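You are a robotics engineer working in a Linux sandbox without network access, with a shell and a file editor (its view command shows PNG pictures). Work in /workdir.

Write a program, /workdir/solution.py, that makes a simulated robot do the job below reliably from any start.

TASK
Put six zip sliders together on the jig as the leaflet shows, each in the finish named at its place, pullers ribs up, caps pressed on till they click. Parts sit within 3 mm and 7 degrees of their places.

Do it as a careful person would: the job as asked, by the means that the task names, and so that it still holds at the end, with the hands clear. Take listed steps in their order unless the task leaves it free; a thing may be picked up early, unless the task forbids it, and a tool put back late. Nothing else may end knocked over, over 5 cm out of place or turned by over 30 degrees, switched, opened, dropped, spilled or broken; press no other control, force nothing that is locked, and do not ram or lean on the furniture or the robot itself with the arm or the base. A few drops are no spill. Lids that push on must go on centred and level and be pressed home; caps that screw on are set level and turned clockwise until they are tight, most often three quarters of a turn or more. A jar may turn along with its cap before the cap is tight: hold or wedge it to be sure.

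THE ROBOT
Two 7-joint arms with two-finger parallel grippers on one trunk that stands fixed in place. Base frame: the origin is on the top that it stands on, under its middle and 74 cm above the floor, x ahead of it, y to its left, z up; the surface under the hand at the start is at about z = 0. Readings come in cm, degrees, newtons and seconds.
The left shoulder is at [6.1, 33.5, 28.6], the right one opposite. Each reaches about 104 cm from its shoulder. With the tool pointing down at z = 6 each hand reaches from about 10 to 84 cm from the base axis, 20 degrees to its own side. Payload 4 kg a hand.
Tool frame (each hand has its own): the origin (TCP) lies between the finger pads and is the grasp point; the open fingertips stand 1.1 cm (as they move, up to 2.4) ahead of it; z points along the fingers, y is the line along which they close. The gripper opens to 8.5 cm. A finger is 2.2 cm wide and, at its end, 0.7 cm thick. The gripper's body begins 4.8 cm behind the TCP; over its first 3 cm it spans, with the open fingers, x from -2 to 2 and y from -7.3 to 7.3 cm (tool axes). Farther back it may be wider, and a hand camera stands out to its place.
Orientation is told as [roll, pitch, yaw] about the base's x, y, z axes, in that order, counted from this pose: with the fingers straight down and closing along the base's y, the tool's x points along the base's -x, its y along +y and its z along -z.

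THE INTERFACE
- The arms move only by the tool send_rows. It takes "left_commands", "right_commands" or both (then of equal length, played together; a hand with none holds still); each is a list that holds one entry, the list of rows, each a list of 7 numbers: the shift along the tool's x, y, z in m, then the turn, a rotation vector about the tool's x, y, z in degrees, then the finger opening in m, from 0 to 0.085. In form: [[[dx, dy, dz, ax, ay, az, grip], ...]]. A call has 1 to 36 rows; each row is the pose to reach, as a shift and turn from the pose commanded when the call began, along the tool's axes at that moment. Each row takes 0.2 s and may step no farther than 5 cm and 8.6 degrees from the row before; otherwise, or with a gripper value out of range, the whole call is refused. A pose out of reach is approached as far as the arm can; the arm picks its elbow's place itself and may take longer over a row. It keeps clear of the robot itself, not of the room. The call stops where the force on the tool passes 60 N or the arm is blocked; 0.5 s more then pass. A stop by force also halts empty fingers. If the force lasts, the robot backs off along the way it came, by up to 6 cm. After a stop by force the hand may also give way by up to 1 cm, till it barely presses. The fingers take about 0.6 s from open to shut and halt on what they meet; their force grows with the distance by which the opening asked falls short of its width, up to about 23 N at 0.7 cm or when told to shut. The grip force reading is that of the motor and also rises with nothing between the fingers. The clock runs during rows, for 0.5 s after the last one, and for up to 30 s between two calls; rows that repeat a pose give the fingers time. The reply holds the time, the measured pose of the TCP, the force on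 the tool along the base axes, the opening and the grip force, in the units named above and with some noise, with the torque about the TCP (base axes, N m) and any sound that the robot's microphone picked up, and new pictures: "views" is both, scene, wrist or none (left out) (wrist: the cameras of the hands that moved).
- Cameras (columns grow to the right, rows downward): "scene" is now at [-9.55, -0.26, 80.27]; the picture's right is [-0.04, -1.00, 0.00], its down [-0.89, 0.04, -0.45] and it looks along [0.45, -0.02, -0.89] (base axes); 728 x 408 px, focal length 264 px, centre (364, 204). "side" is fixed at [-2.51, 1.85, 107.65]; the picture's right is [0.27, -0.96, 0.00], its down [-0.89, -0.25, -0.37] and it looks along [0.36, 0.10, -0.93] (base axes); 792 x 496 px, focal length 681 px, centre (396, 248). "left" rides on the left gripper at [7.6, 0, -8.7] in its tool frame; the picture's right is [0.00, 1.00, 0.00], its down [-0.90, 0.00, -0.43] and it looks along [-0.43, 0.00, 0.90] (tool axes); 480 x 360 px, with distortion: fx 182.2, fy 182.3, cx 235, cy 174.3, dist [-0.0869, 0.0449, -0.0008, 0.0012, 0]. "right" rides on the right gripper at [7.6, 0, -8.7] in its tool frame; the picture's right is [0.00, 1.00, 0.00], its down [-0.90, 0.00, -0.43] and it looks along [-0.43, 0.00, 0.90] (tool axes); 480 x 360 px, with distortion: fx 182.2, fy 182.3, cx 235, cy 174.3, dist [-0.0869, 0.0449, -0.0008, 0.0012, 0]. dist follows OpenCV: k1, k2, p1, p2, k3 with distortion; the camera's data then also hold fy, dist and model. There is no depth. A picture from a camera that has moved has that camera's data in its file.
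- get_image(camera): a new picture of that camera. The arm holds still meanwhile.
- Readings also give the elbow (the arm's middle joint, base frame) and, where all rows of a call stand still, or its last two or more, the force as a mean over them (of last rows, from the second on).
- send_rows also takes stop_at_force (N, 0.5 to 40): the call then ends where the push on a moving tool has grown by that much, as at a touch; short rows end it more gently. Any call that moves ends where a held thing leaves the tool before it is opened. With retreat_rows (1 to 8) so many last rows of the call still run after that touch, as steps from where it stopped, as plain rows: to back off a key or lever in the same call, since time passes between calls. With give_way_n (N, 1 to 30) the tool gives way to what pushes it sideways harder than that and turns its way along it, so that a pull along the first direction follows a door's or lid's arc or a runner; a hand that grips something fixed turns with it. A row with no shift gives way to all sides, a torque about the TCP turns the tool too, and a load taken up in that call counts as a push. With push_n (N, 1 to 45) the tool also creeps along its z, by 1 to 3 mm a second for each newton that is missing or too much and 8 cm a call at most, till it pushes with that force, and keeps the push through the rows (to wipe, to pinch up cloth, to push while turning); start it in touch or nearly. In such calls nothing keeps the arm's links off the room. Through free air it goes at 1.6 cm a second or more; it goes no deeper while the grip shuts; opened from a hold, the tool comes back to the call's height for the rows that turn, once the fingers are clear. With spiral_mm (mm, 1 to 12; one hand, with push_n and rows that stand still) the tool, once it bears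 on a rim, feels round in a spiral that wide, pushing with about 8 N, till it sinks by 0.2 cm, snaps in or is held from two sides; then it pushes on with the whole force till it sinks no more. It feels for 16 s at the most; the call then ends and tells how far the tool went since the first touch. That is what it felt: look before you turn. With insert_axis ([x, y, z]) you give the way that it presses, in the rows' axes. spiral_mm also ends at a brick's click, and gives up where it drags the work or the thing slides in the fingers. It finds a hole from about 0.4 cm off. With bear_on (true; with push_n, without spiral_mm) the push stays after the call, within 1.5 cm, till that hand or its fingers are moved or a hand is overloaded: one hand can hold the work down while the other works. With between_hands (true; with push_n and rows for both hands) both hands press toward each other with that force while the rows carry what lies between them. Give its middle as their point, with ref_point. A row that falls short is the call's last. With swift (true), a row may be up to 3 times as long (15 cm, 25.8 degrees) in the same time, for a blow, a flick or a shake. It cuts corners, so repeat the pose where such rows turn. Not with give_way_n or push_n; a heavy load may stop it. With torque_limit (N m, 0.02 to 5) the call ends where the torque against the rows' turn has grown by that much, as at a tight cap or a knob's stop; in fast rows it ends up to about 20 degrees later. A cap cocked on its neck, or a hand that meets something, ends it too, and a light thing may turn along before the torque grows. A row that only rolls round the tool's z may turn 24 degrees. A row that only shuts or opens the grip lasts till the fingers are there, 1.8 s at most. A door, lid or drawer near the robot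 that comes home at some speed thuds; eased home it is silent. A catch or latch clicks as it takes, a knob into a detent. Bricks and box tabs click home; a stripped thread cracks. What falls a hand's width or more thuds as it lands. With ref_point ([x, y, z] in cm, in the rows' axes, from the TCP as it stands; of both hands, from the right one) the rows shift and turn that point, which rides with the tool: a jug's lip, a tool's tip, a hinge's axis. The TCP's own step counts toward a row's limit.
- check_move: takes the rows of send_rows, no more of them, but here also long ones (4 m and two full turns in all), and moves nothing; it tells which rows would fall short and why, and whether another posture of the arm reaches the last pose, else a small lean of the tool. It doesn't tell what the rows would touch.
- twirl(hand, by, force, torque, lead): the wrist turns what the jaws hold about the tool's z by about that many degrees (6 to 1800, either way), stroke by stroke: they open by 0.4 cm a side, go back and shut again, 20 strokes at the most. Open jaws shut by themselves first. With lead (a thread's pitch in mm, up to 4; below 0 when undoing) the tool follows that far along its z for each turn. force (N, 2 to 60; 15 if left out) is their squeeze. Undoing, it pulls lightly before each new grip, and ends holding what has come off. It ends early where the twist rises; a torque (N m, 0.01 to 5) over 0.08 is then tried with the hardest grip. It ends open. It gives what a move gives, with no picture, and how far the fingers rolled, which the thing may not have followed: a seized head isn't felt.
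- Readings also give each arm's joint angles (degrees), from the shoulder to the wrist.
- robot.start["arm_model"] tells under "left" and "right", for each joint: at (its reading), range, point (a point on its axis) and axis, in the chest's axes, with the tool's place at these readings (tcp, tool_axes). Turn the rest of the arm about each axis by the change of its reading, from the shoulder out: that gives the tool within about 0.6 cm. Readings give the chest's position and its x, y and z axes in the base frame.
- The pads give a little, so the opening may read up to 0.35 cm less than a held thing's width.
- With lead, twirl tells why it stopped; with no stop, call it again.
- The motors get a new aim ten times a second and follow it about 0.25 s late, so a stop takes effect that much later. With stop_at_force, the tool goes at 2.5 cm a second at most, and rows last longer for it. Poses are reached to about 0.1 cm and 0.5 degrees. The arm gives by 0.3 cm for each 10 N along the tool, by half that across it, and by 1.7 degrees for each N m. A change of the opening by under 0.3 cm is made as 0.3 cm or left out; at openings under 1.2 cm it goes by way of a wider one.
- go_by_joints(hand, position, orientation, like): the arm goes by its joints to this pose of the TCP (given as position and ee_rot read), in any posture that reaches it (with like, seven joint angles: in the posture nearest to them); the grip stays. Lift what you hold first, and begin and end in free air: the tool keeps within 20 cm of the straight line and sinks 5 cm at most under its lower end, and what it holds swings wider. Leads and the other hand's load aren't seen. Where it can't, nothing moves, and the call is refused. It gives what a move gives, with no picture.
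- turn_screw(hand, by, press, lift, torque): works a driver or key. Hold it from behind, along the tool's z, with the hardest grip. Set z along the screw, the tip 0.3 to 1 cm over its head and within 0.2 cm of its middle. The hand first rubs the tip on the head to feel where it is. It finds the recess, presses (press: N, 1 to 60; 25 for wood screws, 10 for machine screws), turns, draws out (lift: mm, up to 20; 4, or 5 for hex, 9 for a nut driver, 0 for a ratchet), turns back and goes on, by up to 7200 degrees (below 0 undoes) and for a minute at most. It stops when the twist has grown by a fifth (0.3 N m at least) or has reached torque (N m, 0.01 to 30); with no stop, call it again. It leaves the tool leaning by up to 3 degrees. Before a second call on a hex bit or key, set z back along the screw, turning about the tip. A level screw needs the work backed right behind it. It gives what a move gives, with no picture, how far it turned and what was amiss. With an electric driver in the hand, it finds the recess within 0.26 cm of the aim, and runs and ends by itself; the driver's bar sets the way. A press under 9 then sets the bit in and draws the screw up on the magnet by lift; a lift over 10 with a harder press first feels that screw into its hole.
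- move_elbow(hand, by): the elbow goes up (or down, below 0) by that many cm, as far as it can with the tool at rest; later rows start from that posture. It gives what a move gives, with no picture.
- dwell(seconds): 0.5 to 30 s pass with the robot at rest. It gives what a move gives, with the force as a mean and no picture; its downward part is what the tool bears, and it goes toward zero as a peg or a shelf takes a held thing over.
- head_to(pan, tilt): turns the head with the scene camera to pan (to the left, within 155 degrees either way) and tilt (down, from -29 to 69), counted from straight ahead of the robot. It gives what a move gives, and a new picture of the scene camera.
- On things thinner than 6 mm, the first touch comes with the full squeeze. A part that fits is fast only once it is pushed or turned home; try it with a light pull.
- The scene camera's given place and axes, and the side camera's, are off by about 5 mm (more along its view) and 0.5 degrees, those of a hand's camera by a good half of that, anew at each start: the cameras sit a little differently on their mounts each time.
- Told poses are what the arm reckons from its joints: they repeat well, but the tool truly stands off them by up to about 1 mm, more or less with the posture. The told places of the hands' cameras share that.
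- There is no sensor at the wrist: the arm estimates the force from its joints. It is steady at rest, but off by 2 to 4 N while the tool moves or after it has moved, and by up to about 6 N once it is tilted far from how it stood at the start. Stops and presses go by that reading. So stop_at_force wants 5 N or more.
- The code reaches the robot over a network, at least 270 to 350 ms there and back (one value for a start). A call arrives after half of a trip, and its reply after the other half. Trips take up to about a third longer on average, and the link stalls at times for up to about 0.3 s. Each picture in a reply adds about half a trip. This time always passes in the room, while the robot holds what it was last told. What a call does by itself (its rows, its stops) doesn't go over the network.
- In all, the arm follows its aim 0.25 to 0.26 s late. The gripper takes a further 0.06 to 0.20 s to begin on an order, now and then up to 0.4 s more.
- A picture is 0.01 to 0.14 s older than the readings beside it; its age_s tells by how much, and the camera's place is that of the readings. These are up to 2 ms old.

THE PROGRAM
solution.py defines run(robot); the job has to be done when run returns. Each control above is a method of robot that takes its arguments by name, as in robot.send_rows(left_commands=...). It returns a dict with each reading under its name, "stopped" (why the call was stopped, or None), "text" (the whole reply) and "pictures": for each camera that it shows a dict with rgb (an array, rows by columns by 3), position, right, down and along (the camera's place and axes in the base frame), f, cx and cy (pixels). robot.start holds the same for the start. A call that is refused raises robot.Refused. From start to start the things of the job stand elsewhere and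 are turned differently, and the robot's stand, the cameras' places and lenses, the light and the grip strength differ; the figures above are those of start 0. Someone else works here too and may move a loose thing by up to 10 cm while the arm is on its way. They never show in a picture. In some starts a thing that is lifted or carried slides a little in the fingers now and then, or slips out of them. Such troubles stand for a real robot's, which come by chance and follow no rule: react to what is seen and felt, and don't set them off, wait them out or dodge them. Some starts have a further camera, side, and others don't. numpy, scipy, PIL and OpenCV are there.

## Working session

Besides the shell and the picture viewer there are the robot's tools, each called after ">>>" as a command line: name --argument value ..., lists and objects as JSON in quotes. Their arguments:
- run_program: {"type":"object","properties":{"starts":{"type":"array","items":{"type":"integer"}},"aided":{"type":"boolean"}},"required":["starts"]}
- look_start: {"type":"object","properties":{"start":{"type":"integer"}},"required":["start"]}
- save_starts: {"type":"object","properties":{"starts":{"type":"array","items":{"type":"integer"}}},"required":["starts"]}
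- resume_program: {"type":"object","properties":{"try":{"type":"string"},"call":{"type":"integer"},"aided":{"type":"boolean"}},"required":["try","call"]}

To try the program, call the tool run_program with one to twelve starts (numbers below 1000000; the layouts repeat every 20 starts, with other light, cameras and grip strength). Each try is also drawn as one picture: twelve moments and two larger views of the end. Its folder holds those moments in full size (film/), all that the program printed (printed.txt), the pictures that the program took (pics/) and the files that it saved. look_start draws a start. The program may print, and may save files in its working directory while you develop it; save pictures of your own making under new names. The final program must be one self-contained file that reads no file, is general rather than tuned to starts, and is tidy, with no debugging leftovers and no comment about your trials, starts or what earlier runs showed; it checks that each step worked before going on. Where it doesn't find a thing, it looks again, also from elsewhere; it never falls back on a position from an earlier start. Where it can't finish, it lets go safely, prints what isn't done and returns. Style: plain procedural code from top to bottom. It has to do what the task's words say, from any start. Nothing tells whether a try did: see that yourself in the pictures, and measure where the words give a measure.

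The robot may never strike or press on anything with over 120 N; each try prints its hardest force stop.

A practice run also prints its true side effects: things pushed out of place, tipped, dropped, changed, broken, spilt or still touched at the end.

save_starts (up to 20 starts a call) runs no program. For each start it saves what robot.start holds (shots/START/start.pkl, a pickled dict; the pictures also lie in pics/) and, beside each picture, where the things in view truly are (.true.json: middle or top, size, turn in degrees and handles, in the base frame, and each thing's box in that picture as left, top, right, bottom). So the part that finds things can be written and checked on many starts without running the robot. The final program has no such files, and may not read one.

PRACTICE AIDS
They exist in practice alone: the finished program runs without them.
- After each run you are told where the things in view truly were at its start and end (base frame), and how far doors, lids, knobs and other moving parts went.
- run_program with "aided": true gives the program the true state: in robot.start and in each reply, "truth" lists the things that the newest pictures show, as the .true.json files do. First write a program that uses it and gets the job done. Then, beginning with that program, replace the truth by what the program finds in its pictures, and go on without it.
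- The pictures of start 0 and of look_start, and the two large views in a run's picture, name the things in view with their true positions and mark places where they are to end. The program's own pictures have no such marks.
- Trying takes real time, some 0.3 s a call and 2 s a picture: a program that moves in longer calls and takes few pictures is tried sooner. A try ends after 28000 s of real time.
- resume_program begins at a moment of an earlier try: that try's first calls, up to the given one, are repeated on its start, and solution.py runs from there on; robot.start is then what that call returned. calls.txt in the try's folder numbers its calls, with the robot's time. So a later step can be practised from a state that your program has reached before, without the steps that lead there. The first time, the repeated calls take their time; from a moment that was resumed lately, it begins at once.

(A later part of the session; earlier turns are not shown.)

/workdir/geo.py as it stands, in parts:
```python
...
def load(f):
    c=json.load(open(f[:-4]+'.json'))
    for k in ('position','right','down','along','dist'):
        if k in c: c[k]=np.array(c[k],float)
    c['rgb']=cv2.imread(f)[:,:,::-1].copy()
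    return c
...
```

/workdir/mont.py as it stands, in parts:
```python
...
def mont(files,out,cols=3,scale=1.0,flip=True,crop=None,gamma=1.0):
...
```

```bash
cd /workdir && ls && cat m1.py
```

```text
cal_body.py
cal_jig.py
cal_post.py
cal_pul.py
dev.py
dev2.py
e1.py
e2.py
e3.py
e4.py
e5.py
e6.py
geo.py
jigfit.pkl
lib0.py
m1.py
m2.py
mont.py
pics
runs
shots
solution.py
src
start0
truth.py
v
import numpy as np, cv2, pickle, time
from types import SimpleNamespace
from scipy.spatial.transform import Rotation
DOWN = np.diag([-1.0, 1.0, -1.0])
def frame(position=(0, 0, 0), axes=np.eye(3)):
    pose = np.eye(4); pose[:3, :3], pose[:3, 3] = axes, position
    return pose
def turn(x=0.0, y=0.0, z=0.0):
    return Rotation.from_rotvec([x, y, z], degrees=True).as_matrix()
def hand_at(position, yaw, pitch=0.0, roll=0.0):
    return frame(position, turn(z=yaw) @ turn(y=pitch) @ turn(x=roll) @ DOWN)
def wrap(a): return (a + 180.0) % 360.0 - 180.0
def tool_pose(job, hand):
    return frame(job.now[hand + "_position"], Rotation.from_euler("xyz", job.now[hand + "_ee_rot"], degrees=True).as_matrix() @ DOWN)
def yaw_and_lean(pose):
    axis = np.cross([0, 0, -1], pose[:3, 2]); sine = np.linalg.norm(axis)
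    lean = axis * np.degrees(np.arctan2(sine, -pose[2, 2])) / max(sine, 1e-9)
    upright = turn(*-lean) @ pose[:3, :3] @ DOWN
    return np.degrees(np.arctan2(upright[1, 0], upright[0, 0])), lean
def wrist_roll(job, hand, pose):
    out = pose[:3, 3] - 31 * pose[:3, 2] - job.shoulder[hand]
    return wrap(yaw_and_lean(pose)[0] - np.degrees(np.arctan2(out[1], out[0])) - 180)
def path(job, hand, goals, step=4.5, turn_step=7.5):
    at = job.aim[hand]; joints = job.now[hand + "_joint angles"]
    felt = job.roll_sign[hand] * (joints[4] + joints[6])
    roll = felt + wrap(wrist_roll(job, hand, at) - felt)
    poses = []
    for goal in goals:
        (yaw0, lean0), (yaw1, lean1) = yaw_and_lean(at), yaw_and_lean(goal)
        by = wrap(yaw1 - yaw0); end = wrist_roll(job, hand, goal)
        if abs(by) > 30:
            by = end - roll + wrap(by - (end - roll))
        roll = roll + by + wrap(end - roll - by)
        n = int(np.ceil(max(np.linalg.norm(goal[:3, 3] - at[:3, 3]) / step, (abs(by) + np.linalg.norm(lean1 - lean0)) / turn_step, 1e-6)))
        for s in np.arange(1, n + 1) / n:
            poses.append(frame(at[:3, 3] + s * (goal[:3, 3] - at[:3, 3]), turn(*(lean0 + s * (lean1 - lean0))) @ turn(z=yaw0 + s * by) @ DOWN))
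        at = goal
    return poses
def as_rows(origin, poses, grip):
    rows = []
    for pose in poses:
        local = np.linalg.inv(origin) @ pose
        rows.append([float(v) for v in (*local[:3, 3] / 100, *Rotation.from_matrix(local[:3, :3]).as_rotvec(degrees=True), grip / 100)])
    return rows
def move(job, hand, goals, grip=None, hold=0, step=4.5, views=None, **options):
    if grip is not None: job.grip[hand] = grip
    poses = path(job, hand, goals, step) or [job.aim[hand]]
    poses += poses[-1:] * hold
    while poses:
        part, poses = poses[:22], poses[22:]
        if views and not poses: options['views'] = views
        job.now = job.robot.send_rows(**{hand + "_commands": [as_rows(job.aim[hand], part, job.grip[hand])]}, **options)
        job.aim[hand] = part[-1]
        if job.now["stopped"] or "out of reach" in job.now["text"] or "push_n" in options:
            job.aim[hand] = tool_pose(job, hand)
            return False
    return True
def shifted(pose, x=0.0, y=0.0, z=0.0):
    return frame((x, y, z)) @ pose
def begin(robot):
    job = SimpleNamespace(robot=robot, now=robot.start, aim={}, grip={}, shoulder={}, roll_sign={}, log=[])
    for hand in ("left", "right"):
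        arm = robot.start["arm_model"][hand]
        job.aim[hand] = tool_pose(job, hand); job.grip[hand] = 8.5
        job.shoulder[hand] = np.add(arm["point"][1], robot.start["chest position"])
        job.roll_sign[hand] = -np.sign(np.dot(arm["axis"][6], np.array(arm["tool_axes"])[2]))
    return job
def show(job, h, tag=''):
    r = job.now
    print(tag, r['time'], r[h + '_position'], r[h + '_ee_rot'], 'F', r[h + '_contact_force'], 'w', r[h + '_grip_width'], r[h + '_grasp_force'], 'q', np.round(r[h+'_joint angles']).astype(int).tolist(), 'e', np.round(r[h+'_elbow']).astype(int).tolist(), [l[:130] for l in r['text'].split('\n') if not l.startswith(('left_','right_','time','chest','head','left joints','right joints'))] or '')
def snap(job, h, goals, tag='', grip=None):
    move(job, h, goals, grip=grip, hold=3, views='wrist')
    job.log.append(dict(tag=tag, hand=h, tool=tool_pose(job, h), width=job.now[h + '_grip_width'], cam=job.now['pictures'][h], truth=job.now.get('truth')))
def dump(job):
    pickle.dump(job.log, open('log.pkl', 'wb'))
```

```bash
cd /workdir && cat m2.py e6.py && cat geo.py truth.py mont.py
```

```text
def apply(pose, points):
    return np.asarray(points, float) @ pose[:3, :3].T + pose[:3, 3]
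def tip_depth(opening):
    return np.sqrt(5.7 ** 2 - (opening / 2 - 0.63) ** 2) - 3.285
def hand_balls(opening):
    balls = [(0, 0, z, 4.6) for z in (-9.5, -14, -19, -25, -31)] + [(7.6, 0, -9.5, 2.8), (6, 0, -13.5, 2.8)]
    for side in (-1, 1):
        balls += [(0, side * (opening / 2 + 1.2), -2.0, 1.6), (0, side * (opening / 4 + 3.4), -5.5, 2.1), (4, 2 * side, -17.5, 4.0)]
    return np.array(balls)
def room_for(job, hand, pose, opening):
    """Least clearance (cm) of the hand at this pose, the arm's reach included."""
    balls = hand_balls(opening)
    centres, radii = apply(pose, balls[:, :3]), balls[:, 3]
    reach = np.linalg.norm(pose[:3, 3] - 31 * pose[:3, 2] - job.shoulder[hand])
    gaps = [reach - 24.5, 71.5 - reach]
    for (x, y, _), radius in [(s, 5.5) for s in job.shoulder.values()] + [((0, 0, 0), 8.0)]:
        gaps.append(np.min(np.hypot(centres[:, 0] - x, centres[:, 1] - y) - radii - radius))
    x, y, z = apply(np.linalg.inv(job.jig), centres).T
    gaps.append(np.min(np.maximum.reduce([0.858 * (19.1 - x) + 0.513 * (z + 1.2), np.abs(y) - 21.5, z - 25.5]) - radii))
    return min(gaps)
def raised(pose, opening):
    corners = [(x, y, tip_depth(opening)) for x in (-1.1, 1.1) for y in (-opening / 2 - 0.8, opening / 2 + 0.8)]
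    return shifted(pose, z=max(0.0, 5.3 - apply(pose, corners)[:, 2].min()))
def route(job, hand, goal, opening):
    first, last = raised(job.aim[hand], opening), raised(goal, opening)
    options = [[]]
    side = np.sign(job.shoulder[hand][1])
    for z in (8.0, 16.0):
        for x, y in ((36, 26), (34, 12), (30, 0), (40, 38), (28, 12)):
            for end in (last, first):
                options.append([frame((x, side * y, z), end[:3, :3])])
    hub = hand_at((36, side * 26, 16), 180)
    options.append([frame(hub[:3, 3], first[:3, :3]), frame(hub[:3, 3], last[:3, :3])])
    need = min(0.8, room_for(job, hand, first, opening), room_for(job, hand, last, opening)) - 0.05
    for via in options:
        goals = [first, *via, last, goal]
        if all(room_for(job, hand, pose, opening) > need for pose in path(job, hand, goals[:-1])):
            return goals
    return goals
def look_poses(job, hand, point, at=(5.0, 0.0, 7.0)):
    out = np.asarray(point) - job.shoulder[hand]
    across = np.cross([0, 0, 1], out); across /= np.linalg.norm(across)
    ranked = []
    for lean in (0, 10, 20, 30, 40):
        for yaw in range(0, 360, 20):
            axes = turn(*(across * lean)) @ turn(z=yaw) @ DOWN
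            pose = raised(frame(point - axes @ at, axes), 8.5)
            roll = abs(wrist_roll(job, hand, pose))
            if roll < 125 and room_for(job, hand, pose, 8.5) > 1.2:
                sight = point - apply(pose, (7.6, 0, -8.7))
                slant = np.degrees(np.arccos(-sight[2] / np.linalg.norm(sight)))
                ranked.append((lean + slant + roll / 10, len(ranked), pose))
    return [pose for *_, pose in sorted(ranked)]
def run(robot):
    job=begin(robot)
    P=[t['centre'] for t in robot.start['truth'] if 'puller' in t['name']]
    cx=P[0][0]-11.7; cy=max(p[1] for p in P)-13.1
    job.jig=frame([cx,cy,1.9])
    park={'left':hand_at([36,48,28],200),'right':hand_at([36,-48,28],160)}
    for h in park: move(job,h,[shifted(job.aim[h],z=3),park[h]])
    things=[]
    def odd(h,tag):
        t=job.now['text']
        if 'out of reach' in t or 'leant' in t or job.now['stopped'] or job.now[h+'_elbow'][2]<42 or abs(job.now[h+'_elbow'][1])>58: show(job,h,tag)
    for h,sg in (('left',1),('right',-1)):
        for x,y in ((42,38),(21,38),(21,13),(42,13)):
            snap(job,h,[hand_at([x,sg*y,20],180)],'survey'); odd(h,'survey')
            for t in job.now['truth']:
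                if 'slider' in t['name'] and not any(np.linalg.norm(np.subtract(t['centre'],u['centre']))<0.5 for u in things): things.append(t)
        for x,y,z in ((1,6,13),(-2,-6,12),(-3,3,6.5),(3,-3,7)):
            snap(job,h,[hand_at([cx+x,cy+y,z],180+4*np.sign(y))],'jig'); odd(h,'jig')
        move(job,h,[hand_at([36,sg*26,20],180),park[h]])
    for h,sg,kind in (('left',1,'body'),('right',-1,'cap')):
        for t in [t for t in things if kind in t['name']]:
            p=np.array(t['centre'])
            L=look_poses(job,h,p)
            if not L: print('no look',t); continue
            snap(job,h,route(job,h,L[0],8.5),('look',t),grip=8.5); odd(h,'look %s'%p)
            best=[]
            for end in (0,90):
              for yaw in (t['yaw']+90+end,t['yaw']+270+end):
                for pitch in (0,12,-12,24,-24,36,-36):
                    R=hand_at((0,0,0),yaw,pitch)[:3,:3]; G=frame(p-R@[0,0,2.2],R); pre=raised(G@frame([0,0,-3.5]),4)
                    roll=abs(wrist_roll(job,h,G))
                    if roll<140 and min(room_for(job,h,G,4),room_for(job,h,pre,4))>0.8: best.append((abs(pitch)+end/5+roll/50,len(best),pre,pitch,end))
            if not best: print('no grasp',t); continue
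            _,_,pre,pitch,end=min(best)
            snap(job,h,route(job,h,pre,8.5),('pre',t),grip=4.5); odd(h,'pre %s %s %s'%(p,pitch,end))
            for d in ((-6.5,0,0),(0,5,0),(0,-5,0),(3,0,0)):
                Q=shifted(pre,*(pre[:3,:3]@d*[1,1,0]))
                if room_for(job,h,Q,4.5)>0.8:
                    snap(job,h,[Q],('side',t)); odd(h,'side %s'%p); break
        move(job,h,route(job,h,park[h],8.5),8.5); odd(h,'park')
    job.log.append(dict(tag='things',things=things,jig=job.jig,start={k:v for k,v in robot.start.items() if k!='pictures'}))
    print(len(things),'things')
    dump(job)
import json,cv2,numpy as np
def load(f):
    c=json.load(open(f[:-4]+'.json'))
    for k in ('position','right','down','along','dist'):
        if k in c: c[k]=np.array(c[k],float)
    c['rgb']=cv2.imread(f)[:,:,::-1].copy()
    return c
def Kmat(c): return np.array([[c['f'],0,c['cx']],[0,c.get('fy',c['f']),c['cy']],[0,0,1.]])
def Rc(c): return np.array([c['right'],c['down'],c['along']])
def proj(c,P):
    P=np.asarray(P,float); q=(P-c['position'])@Rc(c).T
    x=q[...,0]/q[...,2];y=q[...,1]/q[...,2]
    if 'dist' in c:
        k1,k2,p1,p2,k3=c['dist'];r2=x*x+y*y;g=1+k1*r2+k2*r2*r2+k3*r2**3
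        x,y=x*g+2*p1*x*y+p2*(r2+2*x*x),y*g+p1*(r2+2*y*y)+2*p2*x*y
    return np.stack([c['f']*x+c['cx'],c.get('fy',c['f'])*y+c['cy']],-1)
def ray(c,uv):
    uv=np.asarray(uv,float).reshape(-1,1,2)
    n=cv2.undistortPointsIter(uv,Kmat(c),c.get('dist',np.zeros(5)),None,None,(3,40,1e-9)).reshape(-1,2)
    d=np.c_[n,np.ones(len(n))]@Rc(c)
    return d/np.linalg.norm(d,axis=1,keepdims=True)
def tri(obs):
    A=np.zeros((3,3));b=np.zeros(3)
    for c,uv in obs:
        d=ray(c,uv)[0];M=np.eye(3)-np.outer(d,d);A+=M;b+=M@c['position']
    return np.linalg.solve(A,b)
def onz(c,uv,z):
    d=ray(c,uv);return c['position']+d*((z-c['position'][2])/d[:,2:3])
def ortho(c,o,ex,ey,W,H,s,interp=cv2.INTER_CUBIC):
    u,v=np.meshgrid(np.arange(W),np.arange(H))
    P=np.array(o)+u[...,None]*s*np.array(ex)+v[...,None]*s*np.array(ey)
    m=proj(c,P).astype(np.float32)
    return cv2.remap(c['rgb'],m[...,0],m[...,1],interp)
import json,glob
def truth(i):
    T={}
    for f in glob.glob(f'/workdir/shots/{i}/pics/*.true.json'):
        for t in json.load(open(f))['things']:
            T[(t['name'],tuple(t['centre']))]=t
    return [T[k] for k in sorted(T)]
if __name__=='__main__':
    import sys
    for i in sys.argv[1:]:
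        print('start',i)
        for t in truth(i):
            if 'puller' not in t['name']: print(' ',t['name'],t['centre'],t['yaw'],t['tilt'],t['foot_top_z'])
import sys,cv2,numpy as np,glob
def mont(files,out,cols=3,scale=1.0,flip=True,crop=None,gamma=1.0):
    ims=[]
    for f in files:
        im=cv2.imread(f) if isinstance(f,str) else f
        if crop: im=im[crop[1]:crop[3],crop[0]:crop[2]]
        if flip: im=im[::-1,::-1]
        im=cv2.resize(im,None,fx=scale,fy=scale,interpolation=cv2.INTER_CUBIC if scale>1 else cv2.INTER_AREA)
        if gamma!=1: im=(255*(im/255.)**gamma).astype(np.uint8)
        im=np.ascontiguousarray(im)
        if isinstance(f,str): cv2.putText(im,f.split('/')[-1][:-4],(3,14),0,0.5,(0,0,255),1)
        ims.append(im)
    H=max(i.shape[0] for i in ims);W=max(i.shape[1] for i in ims)
    ims=[cv2.copyMakeBorder(i,0,H-i.shape[0],0,W-i.shape[1],0) for i in ims]
    while len(ims)%cols: ims.append(np.zeros_like(ims[0]))
    cv2.imwrite(out,np.vstack([np.hstack(ims[r:r+cols]) for r in range(0,len(ims),cols)]))
```

```bash
cd /workdir && cat dev.py dev2.py && cat cal_body.py
```

```text
"""Development helpers: shape calibration."""
import numpy as np, cv2, json, glob
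from scipy.spatial.transform import Rotation as Rot
from geo import load, proj, ray, onz, tri, ortho
def frame(p=(0,0,0),R=None):
    T=np.eye(4);T[:3,3]=p
    if R is not None:T[:3,:3]=R
    return T
def turn(rv): return Rot.from_rotvec(rv,degrees=True).as_matrix()
def mirror(half):
    half=np.array(half,float); return np.vstack([half*[1,-1],half[::-1]])
def rect(x0,x1,y0,y1): return np.array([[x0,y0],[x1,y0],[x1,y1],[x0,y1]],float)
def prism(name,outline,z0,z1,top=None,holes=()):
    lift=lambda o,z:np.c_[o,np.full(len(o),z)]
    top=outline if top is None else top
    rings=[(outline,top)]+[(h[::-1],h[::-1]) for h in holes]
    faces=[]
    for k,(lo,hi) in enumerate(rings):
        lo,hi=lift(lo,z0),lift(hi,z1)
        for i in range(len(lo)):
            j=(i+1)%len(lo)
            n=np.cross(lo[j]-lo[i],hi[i]-lo[i]);n/=np.linalg.norm(n)
            faces.append(([np.array([lo[i],lo[j],hi[j],hi[i]])],n,(name,k>0,int(round(np.arctan2(n[1],n[0])/(np.pi/4)))%8),z0,z1))
    faces.append(([lift(r[1],z1) for r in rings],np.array([0,0,1.]),(name,'top',round(z1,1)),z0,z1))
    faces.append(([lift(r[0],z0) for r in rings],np.array([0,0,-1.]),(name,'bottom',round(z0,1)),z0,z1))
    return faces
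def wire(c,faces,T,box,s,im=None,col=(255,0,255)):
    x0,y0,w,h=box
    if im is None:
        im=cv2.resize(np.ascontiguousarray(c['rgb'][y0:y0+h,x0:x0+w,::-1]),None,fx=s,fy=s,interpolation=cv2.INTER_CUBIC)
        im=(255*(im/255.)**0.7).astype(np.uint8)
    L=labels(c,faces,T,box,s,each=True)
    e=(L!=np.roll(L,1,0))|(L!=np.roll(L,1,1))
    im[e]=(0.4*im[e]+0.6*np.array(col)).astype(np.uint8)
    return im
def labels(c,faces,T,box,s,each=False,groups=None):
    x0,y0,w,h=box
    eye=T[:3,:3].T@(c['position']-T[:3,3])
    vis=[(-max(f[3]-eye[2],eye[2]-f[4],0),abs(f[1][2])>0.999,-np.linalg.norm(f[0][0].mean(0)-eye),i) for i,f in enumerate(faces) if f[1]@(eye-f[0][0][0])>0]
    L=np.zeros((h*s,w*s),np.uint8)
    for *_,i in sorted(vis):
        P=[np.round(((proj(c,r@T[:3,:3].T+T[:3,3])-[x0,y0]+0.5)*s-0.5)*16).astype(np.int32) for r in faces[i][0]]
        cv2.fillPoly(L,P,(i%250+1) if each else groups[i],shift=4)
    return L
def residual(c,faces,T,box,groups,blur=0.7,s=6,sb=3.0,W=None):
    x0,y0,w,h=box
    I=c['rgb'][y0:y0+h,x0:x0+w].astype(np.float32)
    L=labels(c,faces,T,box,s,groups=groups)
    pred=np.zeros_like(I)
    for g in np.unique(L):
        M=cv2.GaussianBlur(cv2.resize((L==g).astype(np.float32),(w,h),interpolation=cv2.INTER_AREA),(0,0),blur)
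        wt=M**4+1e-12
        num=cv2.GaussianBlur(I*wt[...,None],(0,0),sb)+1e-3*(I*wt[...,None]).sum((0,1))/wt.sum()
        den=cv2.GaussianBlur(wt,(0,0),sb)+1e-3
        pred+=M[...,None]*num/den[...,None]
    return I-pred
def nudge(T,d): return T@frame(d[:3],turn(np.array(d[3:])*30))
def joint_fit(make,P,free,views,iters=8,sb=3.0,blur=0.7,step=0.02,dofs=range(6)):
    """views: list of [cam,T,box]. Fits shape parameters and a pose per view."""
    f0=make(P);names={};groups=[names.setdefault(f[2],len(names)+1) for f in f0]
    dofs=list(dofs);nd=len(dofs)
    for it in range(iters):
        n=len(free)+nd*len(views);H=np.zeros((n,n));b=np.zeros(n);tot=0
        F=make(P);Fp=[(make({**P,k:P[k]+step}),make({**P,k:P[k]-step})) for k in free]
        for vi,(c,T,box) in enumerate(views):
            R=lambda F,T:residual(c,F,T,box,groups,blur,sb=sb)
            r=R(F,T);wt=np.repeat(1/(1+(r**2).sum(2)/15**2).ravel(),3);tot+=np.log1p((r**2).sum(2)/225).sum()
            J=[(R(a,T)-R(bb,T)).ravel()/(2*step) for a,bb in Fp]
            J+=[(R(F,nudge(T,np.eye(6)[k]*step))-R(F,nudge(T,-np.eye(6)[k]*step))).ravel()/(2*step) for k in dofs]
            J=np.array(J).astype(float);idx=list(range(len(free)))+[len(free)+nd*vi+k for k in range(nd)]
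            H[np.ix_(idx,idx)]+=(J*wt)@J.T;b[idx]-=(J*wt)@r.ravel()
        d=np.linalg.solve(H+np.eye(n)*1e4,b)*1.5
        d=np.clip(d,-0.08,0.08)
        for k,v in zip(free,d):P[k]+=v
        for vi,v in enumerate(views):
            e=np.zeros(6);e[dofs]=d[len(free)+nd*vi:len(free)+nd*vi+nd];v[1]=nudge(v[1],e)
    print('cost',round(tot),{k:round(float(P[k]),3) for k in free})
def boxof(c,faces,T,m=8):
    V=np.vstack([r for f in faces for r in f[0]])@T[:3,:3].T+T[:3,3];u=proj(c,V)
    lo=np.maximum(np.floor(u.min(0))-m,0).astype(int);hi=np.minimum(np.ceil(u.max(0))+m,[480,360]).astype(int)
    return (lo[0],lo[1],hi[0]-lo[0],hi[1]-lo[1])
def shift_search(c,F,T,box,rng=0.4,n=7,sb=10):
    names={};groups=[names.setdefault(f[2],len(names)+1) for f in F];best=None
    for a in np.linspace(-rng,rng,n):
        for b in np.linspace(-rng,rng,n):
            T2=frame(a*c['right']+b*c['down'])@T;r=residual(c,F,T2,box,groups,1.0,2,sb);e=np.log1p((r**2).sum(2)/400).sum()
            if best is None or e<best[0]:best=(e,T2)
    return best[1]
"""Band-pass model fitting used for measuring shapes."""
from dev import *
MIX=np.array([[.33,.34,.33],[1.0,-1.0,0],[.5,.5,-1.0]],np.float32)
def band(a,blur,wide):
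    if blur: a=cv2.GaussianBlur(a,(0,0),blur)
    return a-cv2.GaussianBlur(a,(0,0),wide)
def group_ids(F):
    names={};return [names.setdefault(f[2],len(names)+1) for f in F]
def linearise(c,box,F,T,variants,blur,wide,extra=0,s=5,mask=None):
    x0,y0,w,h=box;groups=group_ids(F);G=max(groups)+1
    I=band(c['rgb'][y0:y0+h,x0:x0+w].astype(np.float32)@MIX.T,extra,wide).reshape(-1,3)
    bl=np.hypot(blur,extra)
    L=labels(c,F,T,box,s,groups=groups)
    used=[g for g in np.unique(L) if g]
    A=np.stack([band(cv2.resize((L==g).astype(np.float32),(w,h),interpolation=cv2.INTER_AREA),bl,wide).ravel() for g in used],1)
    m=np.ones(len(I),np.float32) if mask is None else mask[y0:y0+h,x0:x0+w].ravel().astype(np.float32)
    wt=m
    for k in range(2):
        Aw=A*wt[:,None];C=np.linalg.solve(Aw.T@A+0.05*np.eye(len(used)),Aw.T@I);r=I-A@C;wt=m/(1+(r**2).sum(1)/600)
    lut=np.zeros((G,3),np.float32);lut[used]=C
    def img(F2,T2): return band(cv2.resize(lut[labels(c,F2,T2,box,s,groups=groups)],(w,h),interpolation=cv2.INTER_AREA),bl,wide).reshape(-1,3)
    J=[]
    Aw=A*wt[:,None];Pm=np.linalg.solve(Aw.T@A+0.05*np.eye(len(used)),Aw.T)
    for (Fa,Ta),(Fb,Tb) in variants:
        d=img(Fa,Ta)-img(Fb,Tb);J.append((d-A@(Pm@d)).ravel())
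    J=np.array(J,float);W=np.repeat(wt,3)
    return (J*W)@J.T,(J*W)@r.ravel(),(m*np.log1p((r**2).sum(1)/100)).sum()
def joint(make,P,free,views,iters=6,wide=3,blur=0.6,extra=0,step=0.02,dofs=range(6),rs=30,mask=None,s=5):
    dofs=list(dofs);nd=len(dofs);sc=np.array([1,1,1,rs/30,rs/30,rs/30])
    for it in range(iters):
        n=len(free)+nd*len(views);H=np.zeros((n,n));b=np.zeros(n);tot=0
        F=make(P);Fp=[(make({**P,k:P[k]+step}),make({**P,k:P[k]-step})) for k in free]
        for vi,(c,T,box) in enumerate(views):
            var=[((a,T),(bb,T)) for a,bb in Fp]+[((F,nudge(T,np.eye(6)[k]*step*sc)),(F,nudge(T,-np.eye(6)[k]*step*sc))) for k in dofs]
            h,g,e=linearise(c,box,F,T,var,blur,wide,extra,mask=mask,s=s);tot+=e
            idx=list(range(len(free)))+[len(free)+nd*vi+k for k in range(nd)]
            H[np.ix_(idx,idx)]+=h;b[idx]+=g
        d=np.linalg.solve(H+np.eye(n)*20,b)*2*step*1.3
        d=np.clip(d,-5*step,5*step)
        for k,v in zip(free,d):P[k]+=v
        for vi,v in enumerate(views):
            e=np.zeros(6);e[dofs]=d[len(free)+nd*vi:len(free)+nd*vi+nd];v[1]=nudge(v[1],e*sc)
    print('cost',round(tot),{k:round(float(P[k]),3) for k in free},flush=True)
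def report(views):
    for c,T,b in views: print(T[:3,3].round(2),Rot.from_matrix(T[:3,:3]).as_euler('xyz',degrees=True).round(2))
def finger_mask(c):
    g=cv2.GaussianBlur(c['rgb'],(0,0),1).astype(int)
    m=np.ones((360,480),np.uint8)
    for poly in ([(150,197),(176,197),(178,235),(150,290),(330,290),(294,235),(296,197),(322,197),(362,243),(420,250),(480,300),(480,360),(0,360),(0,300),(55,250),(110,243)],):
        cv2.fillPoly(m,[np.array(poly)],0)
    return cv2.erode(m,np.ones((7,7),np.uint8))
def pinhole(c):
    K=np.array([[c['f'],0,c['cx']],[0,c['fy'],c['cy']],[0,0,1.]])
    m=cv2.initUndistortRectifyMap(K,np.array(c['dist'],float),None,K,c['rgb'].shape[1::-1],cv2.CV_32FC1)
    d={k:v for k,v in c.items() if k!='dist'};d['rgb']=cv2.remap(c['rgb'],*m,cv2.INTER_CUBIC);return d
from dev import *
from mont import mont
import pickle
def make(P):
    o=mirror([(-1.7,P['n']),(-1.3,P['w1']),(-0.9,P['w2']),(-0.5,P['w3']),(-0.1,P['w4']),(0.3,P['w5']),(0.7,P['w6']),(1.7,P['t'])])
    a,b,h=P['a'],P['b'],P['h']
    F=prism('p',o,0,a)+prism('p',o,b,h)+prism('d',rect(P['d0'],P['d1'],-P['dw'],P['dw']),a,b)
    for s in (1,-1):
        r=rect(P['f0'],1.7,*sorted((s*P['fi'],s*P['t'])))
        F+=prism('f',r,a,P['g0'])+prism('f',r,P['g1'],b)
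    for x in (P['l0'],P['l1']):
        r=rect(x-P['lx'],x+P['lx'],-P['ly'],P['ly']);c=P['c']
        F+=prism('l',r,h,P['h1'])+prism('c',r,P['h1'],P['h2'],rect(x-P['lx']+c,x+P['lx']-c,-P['ly']+c,P['ly']-c))
    return F
P=dict(n=.68,w1=1.02,w2=1.14,w3=1.1,w4=.97,w5=.82,w6=.76,t=.75,a=.27,b=.83,h=1.1,d0=-1.55,d1=-.7,dw=.35,f0=.3,fi=.6,g0=.48,g1=.62,l0=-.62,l1=.55,lx=.25,ly=.25,c=.1,h1=1.5,h2=1.68)
f=sorted(glob.glob('runs/004_start9/pics/*right.png'))[1:]
Ts=[frame([29.5,21.1,0.9],turn([0,0,12]))]*5+[frame([43.1,22.2,.9],turn([0,0,-78]))]
views=[]
for a,T in zip(f,Ts):
    c=load(a);box=boxof(c,make(P),T,16);T=shift_search(c,make(P),T,box);views.append([c,T,box])
joint_fit(make,P,[],views,8,sb=8,blur=1.2)
for v in views:v[2]=boxof(v[0],make(P),v[1],6)
free=[k for k in P if k not in('d1',)]
joint_fit(make,P,free,views,6,sb=6,blur=0.9)
joint_fit(make,P,free,views,6,sb=4,blur=0.6,step=0.012)
for c,T,b in views: print(T[:3,3].round(2),Rot.from_matrix(T[:3,:3]).as_euler('xyz',degrees=True).round(1))
mont([wire(c,make(P),T,b,5) for c,T,b in views],'v/a.png',cols=3)
```

View /workdir/start0/pics/000_scene.png

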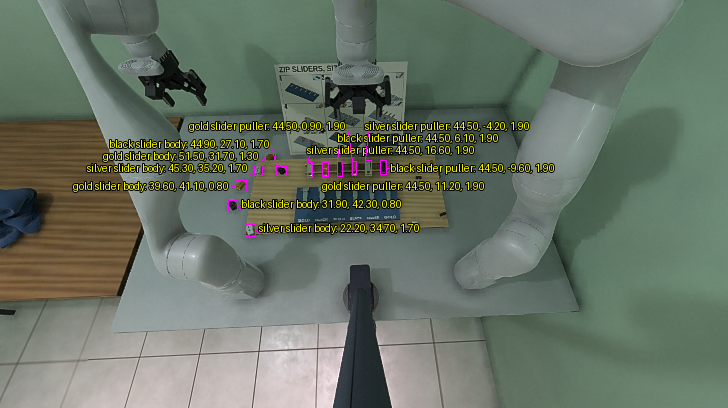

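```bash
cd /workdir && python3 -c "
import pickle
L=pickle.load(open('runs/007_start9/log.pkl','rb'))
print([(e['tag'] if isinstance(e['tag'],str) else e['tag'][0]) for e in L])
for t in L[-1]['things']: print(t)
print(L[0]['cam'].keys())
"; ls runs; ls v | head -80; ls src
```

```text
['survey', 'survey', 'survey', 'survey', 'jig', 'jig', 'jig', 'jig', 'survey', 'survey', 'survey', 'survey', 'jig', 'jig', 'jig', 'jig', 'look', 'pre', 'side', 'look', 'pre', 'side', 'look', 'pre', 'side', 'look', 'pre', 'side', 'look', 'pre', 'side', 'look', 'pre', 'side', 'look', 'pre', 'side', 'look', 'pre', 'side', 'look', 'pre', 'side', 'look', 'pre', 'side', 'things']
{'name': 'gold slider body', 'centre': [29.5, 21.1, 1.7], 'size': [2.3, 3.4, 1.7], 'yaw': -78.0, 'tilt': 0, 'foot_top_z': [0.9, 2.6]}
{'name': 'gold slider puller', 'centre': [39.5, 6.2, 1.9], 'size': [1.7, 6.0, 0.3], 'yaw': -93.0, 'tilt': 0, 'foot_top_z': [1.8, 2.1]}
{'name': 'black slider body', 'centre': [26.6, 37.3, 0.8], 'size': [2.3, 3.4, 1.7], 'yaw': 172.0, 'tilt': 0, 'foot_top_z': [0.0, 1.7]}
{'name': 'black slider puller', 'centre': [39.5, -14.6, 1.9], 'size': [1.7, 6.0, 0.3], 'yaw': -92.0, 'tilt': 0, 'foot_top_z': [1.8, 2.1]}
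{'name': 'silver slider body', 'centre': [43.1, 22.2, 1.7], 'size': [2.3, 3.4, 1.7], 'yaw': -168.0, 'tilt': 0, 'foot_top_z': [0.9, 2.6]}
{'name': 'silver slider puller', 'centre': [39.5, 11.6, 1.9], 'size': [1.7, 6.0, 0.3], 'yaw': -88.0, 'tilt': 0, 'foot_top_z': [1.8, 2.1]}
{'name': 'black slider body', 'centre': [14.2, 18.1, 1.1], 'size': [2.3, 3.4, 1.7], 'yaw': 88.0, 'tilt': 90, 'foot_top_z': [-0.3, 2.4]}
{'name': 'black slider puller', 'centre': [39.5, 1.2, 1.9], 'size': [1.7, 6.0, 0.3], 'yaw': -89.0, 'tilt': 0, 'foot_top_z': [1.8, 2.1]}
{'name': 'silver slider body', 'centre': [20.9, 20.3, 1.7], 'size': [2.3, 3.4, 1.7], 'yaw': -132.0, 'tilt': 0, 'foot_top_z': [0.9, 2.6]}
{'name': 'silver slider puller', 'centre': [39.5, -9.1, 1.9], 'size': [1.7, 6.0, 0.3], 'yaw': -87.0, 'tilt': 0, 'foot_top_z': [1.8, 2.1]}
{'name': 'gold slider body', 'centre': [30.0, 32.2, 1.5], 'size': [2.3, 3.4, 1.7], 'yaw': -6.0, 'tilt': 25, 'foot_top_z': [0.0, 3.1]}
{'name': 'gold slider puller', 'centre': [39.5, -4.1, 1.9], 'size': [1.7, 6.0, 0.3], 'yaw': -91.0, 'tilt': 0, 'foot_top_z': [1.8, 2.1]}
{'name': 'gold slider cap', 'centre': [37.0, -24.1, 1.3], 'size': [0.9, 2.1, 0.8], 'yaw': -83.0, 'tilt': 0, 'foot_top_z': [0.9, 1.8]}
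{'name': 'black slider cap', 'centre': [14.8, -30.6, 0.5], 'size': [0.9, 2.1, 0.8], 'yaw': 26.0, 'tilt': 90, 'foot_top_z': [0.0, 0.9]}
{'name': 'silver slider cap', 'centre': [30.9, -26.2, 1.3], 'size': [0.9, 2.1, 0.8], 'yaw': 15.0, 'tilt': 0, 'foot_top_z': [0.9, 1.8]}
{'name': 'black slider cap', 'centre': [26.0, -21.2, 1.3], 'size': [0.9, 2.1, 0.8], 'yaw': -176.0, 'tilt': 0, 'foot_top_z': [0.9, 1.8]}
dict_keys(['position', 'right', 'down', 'along', 'f', 'cx', 'cy', 'fy', 'dist', 'model', 'age_s', 'rgb'])
002_start0
003_start16
004_start9
005_start16
006_start6
007_start1
007_start9
a.png
b.png
m0.jpg
m1.jpg
post.txt
```

```bash
cd /workdir && python3 -c "
import pickle,numpy as np
from mont import mont
L=pickle.load(open('runs/007_start9/log.pkl','rb'))
mont([e['cam']['rgb'][:,:,::-1] for e in L if e['tag']=='survey'],'v/a.png',cols=4,scale=1.0)
mont([e['cam']['rgb'][:,:,::-1] for e in L if e['tag']=='jig'][:4],'v/b.png',cols=2,scale=1.7)
"
```

```text
(no output)
```

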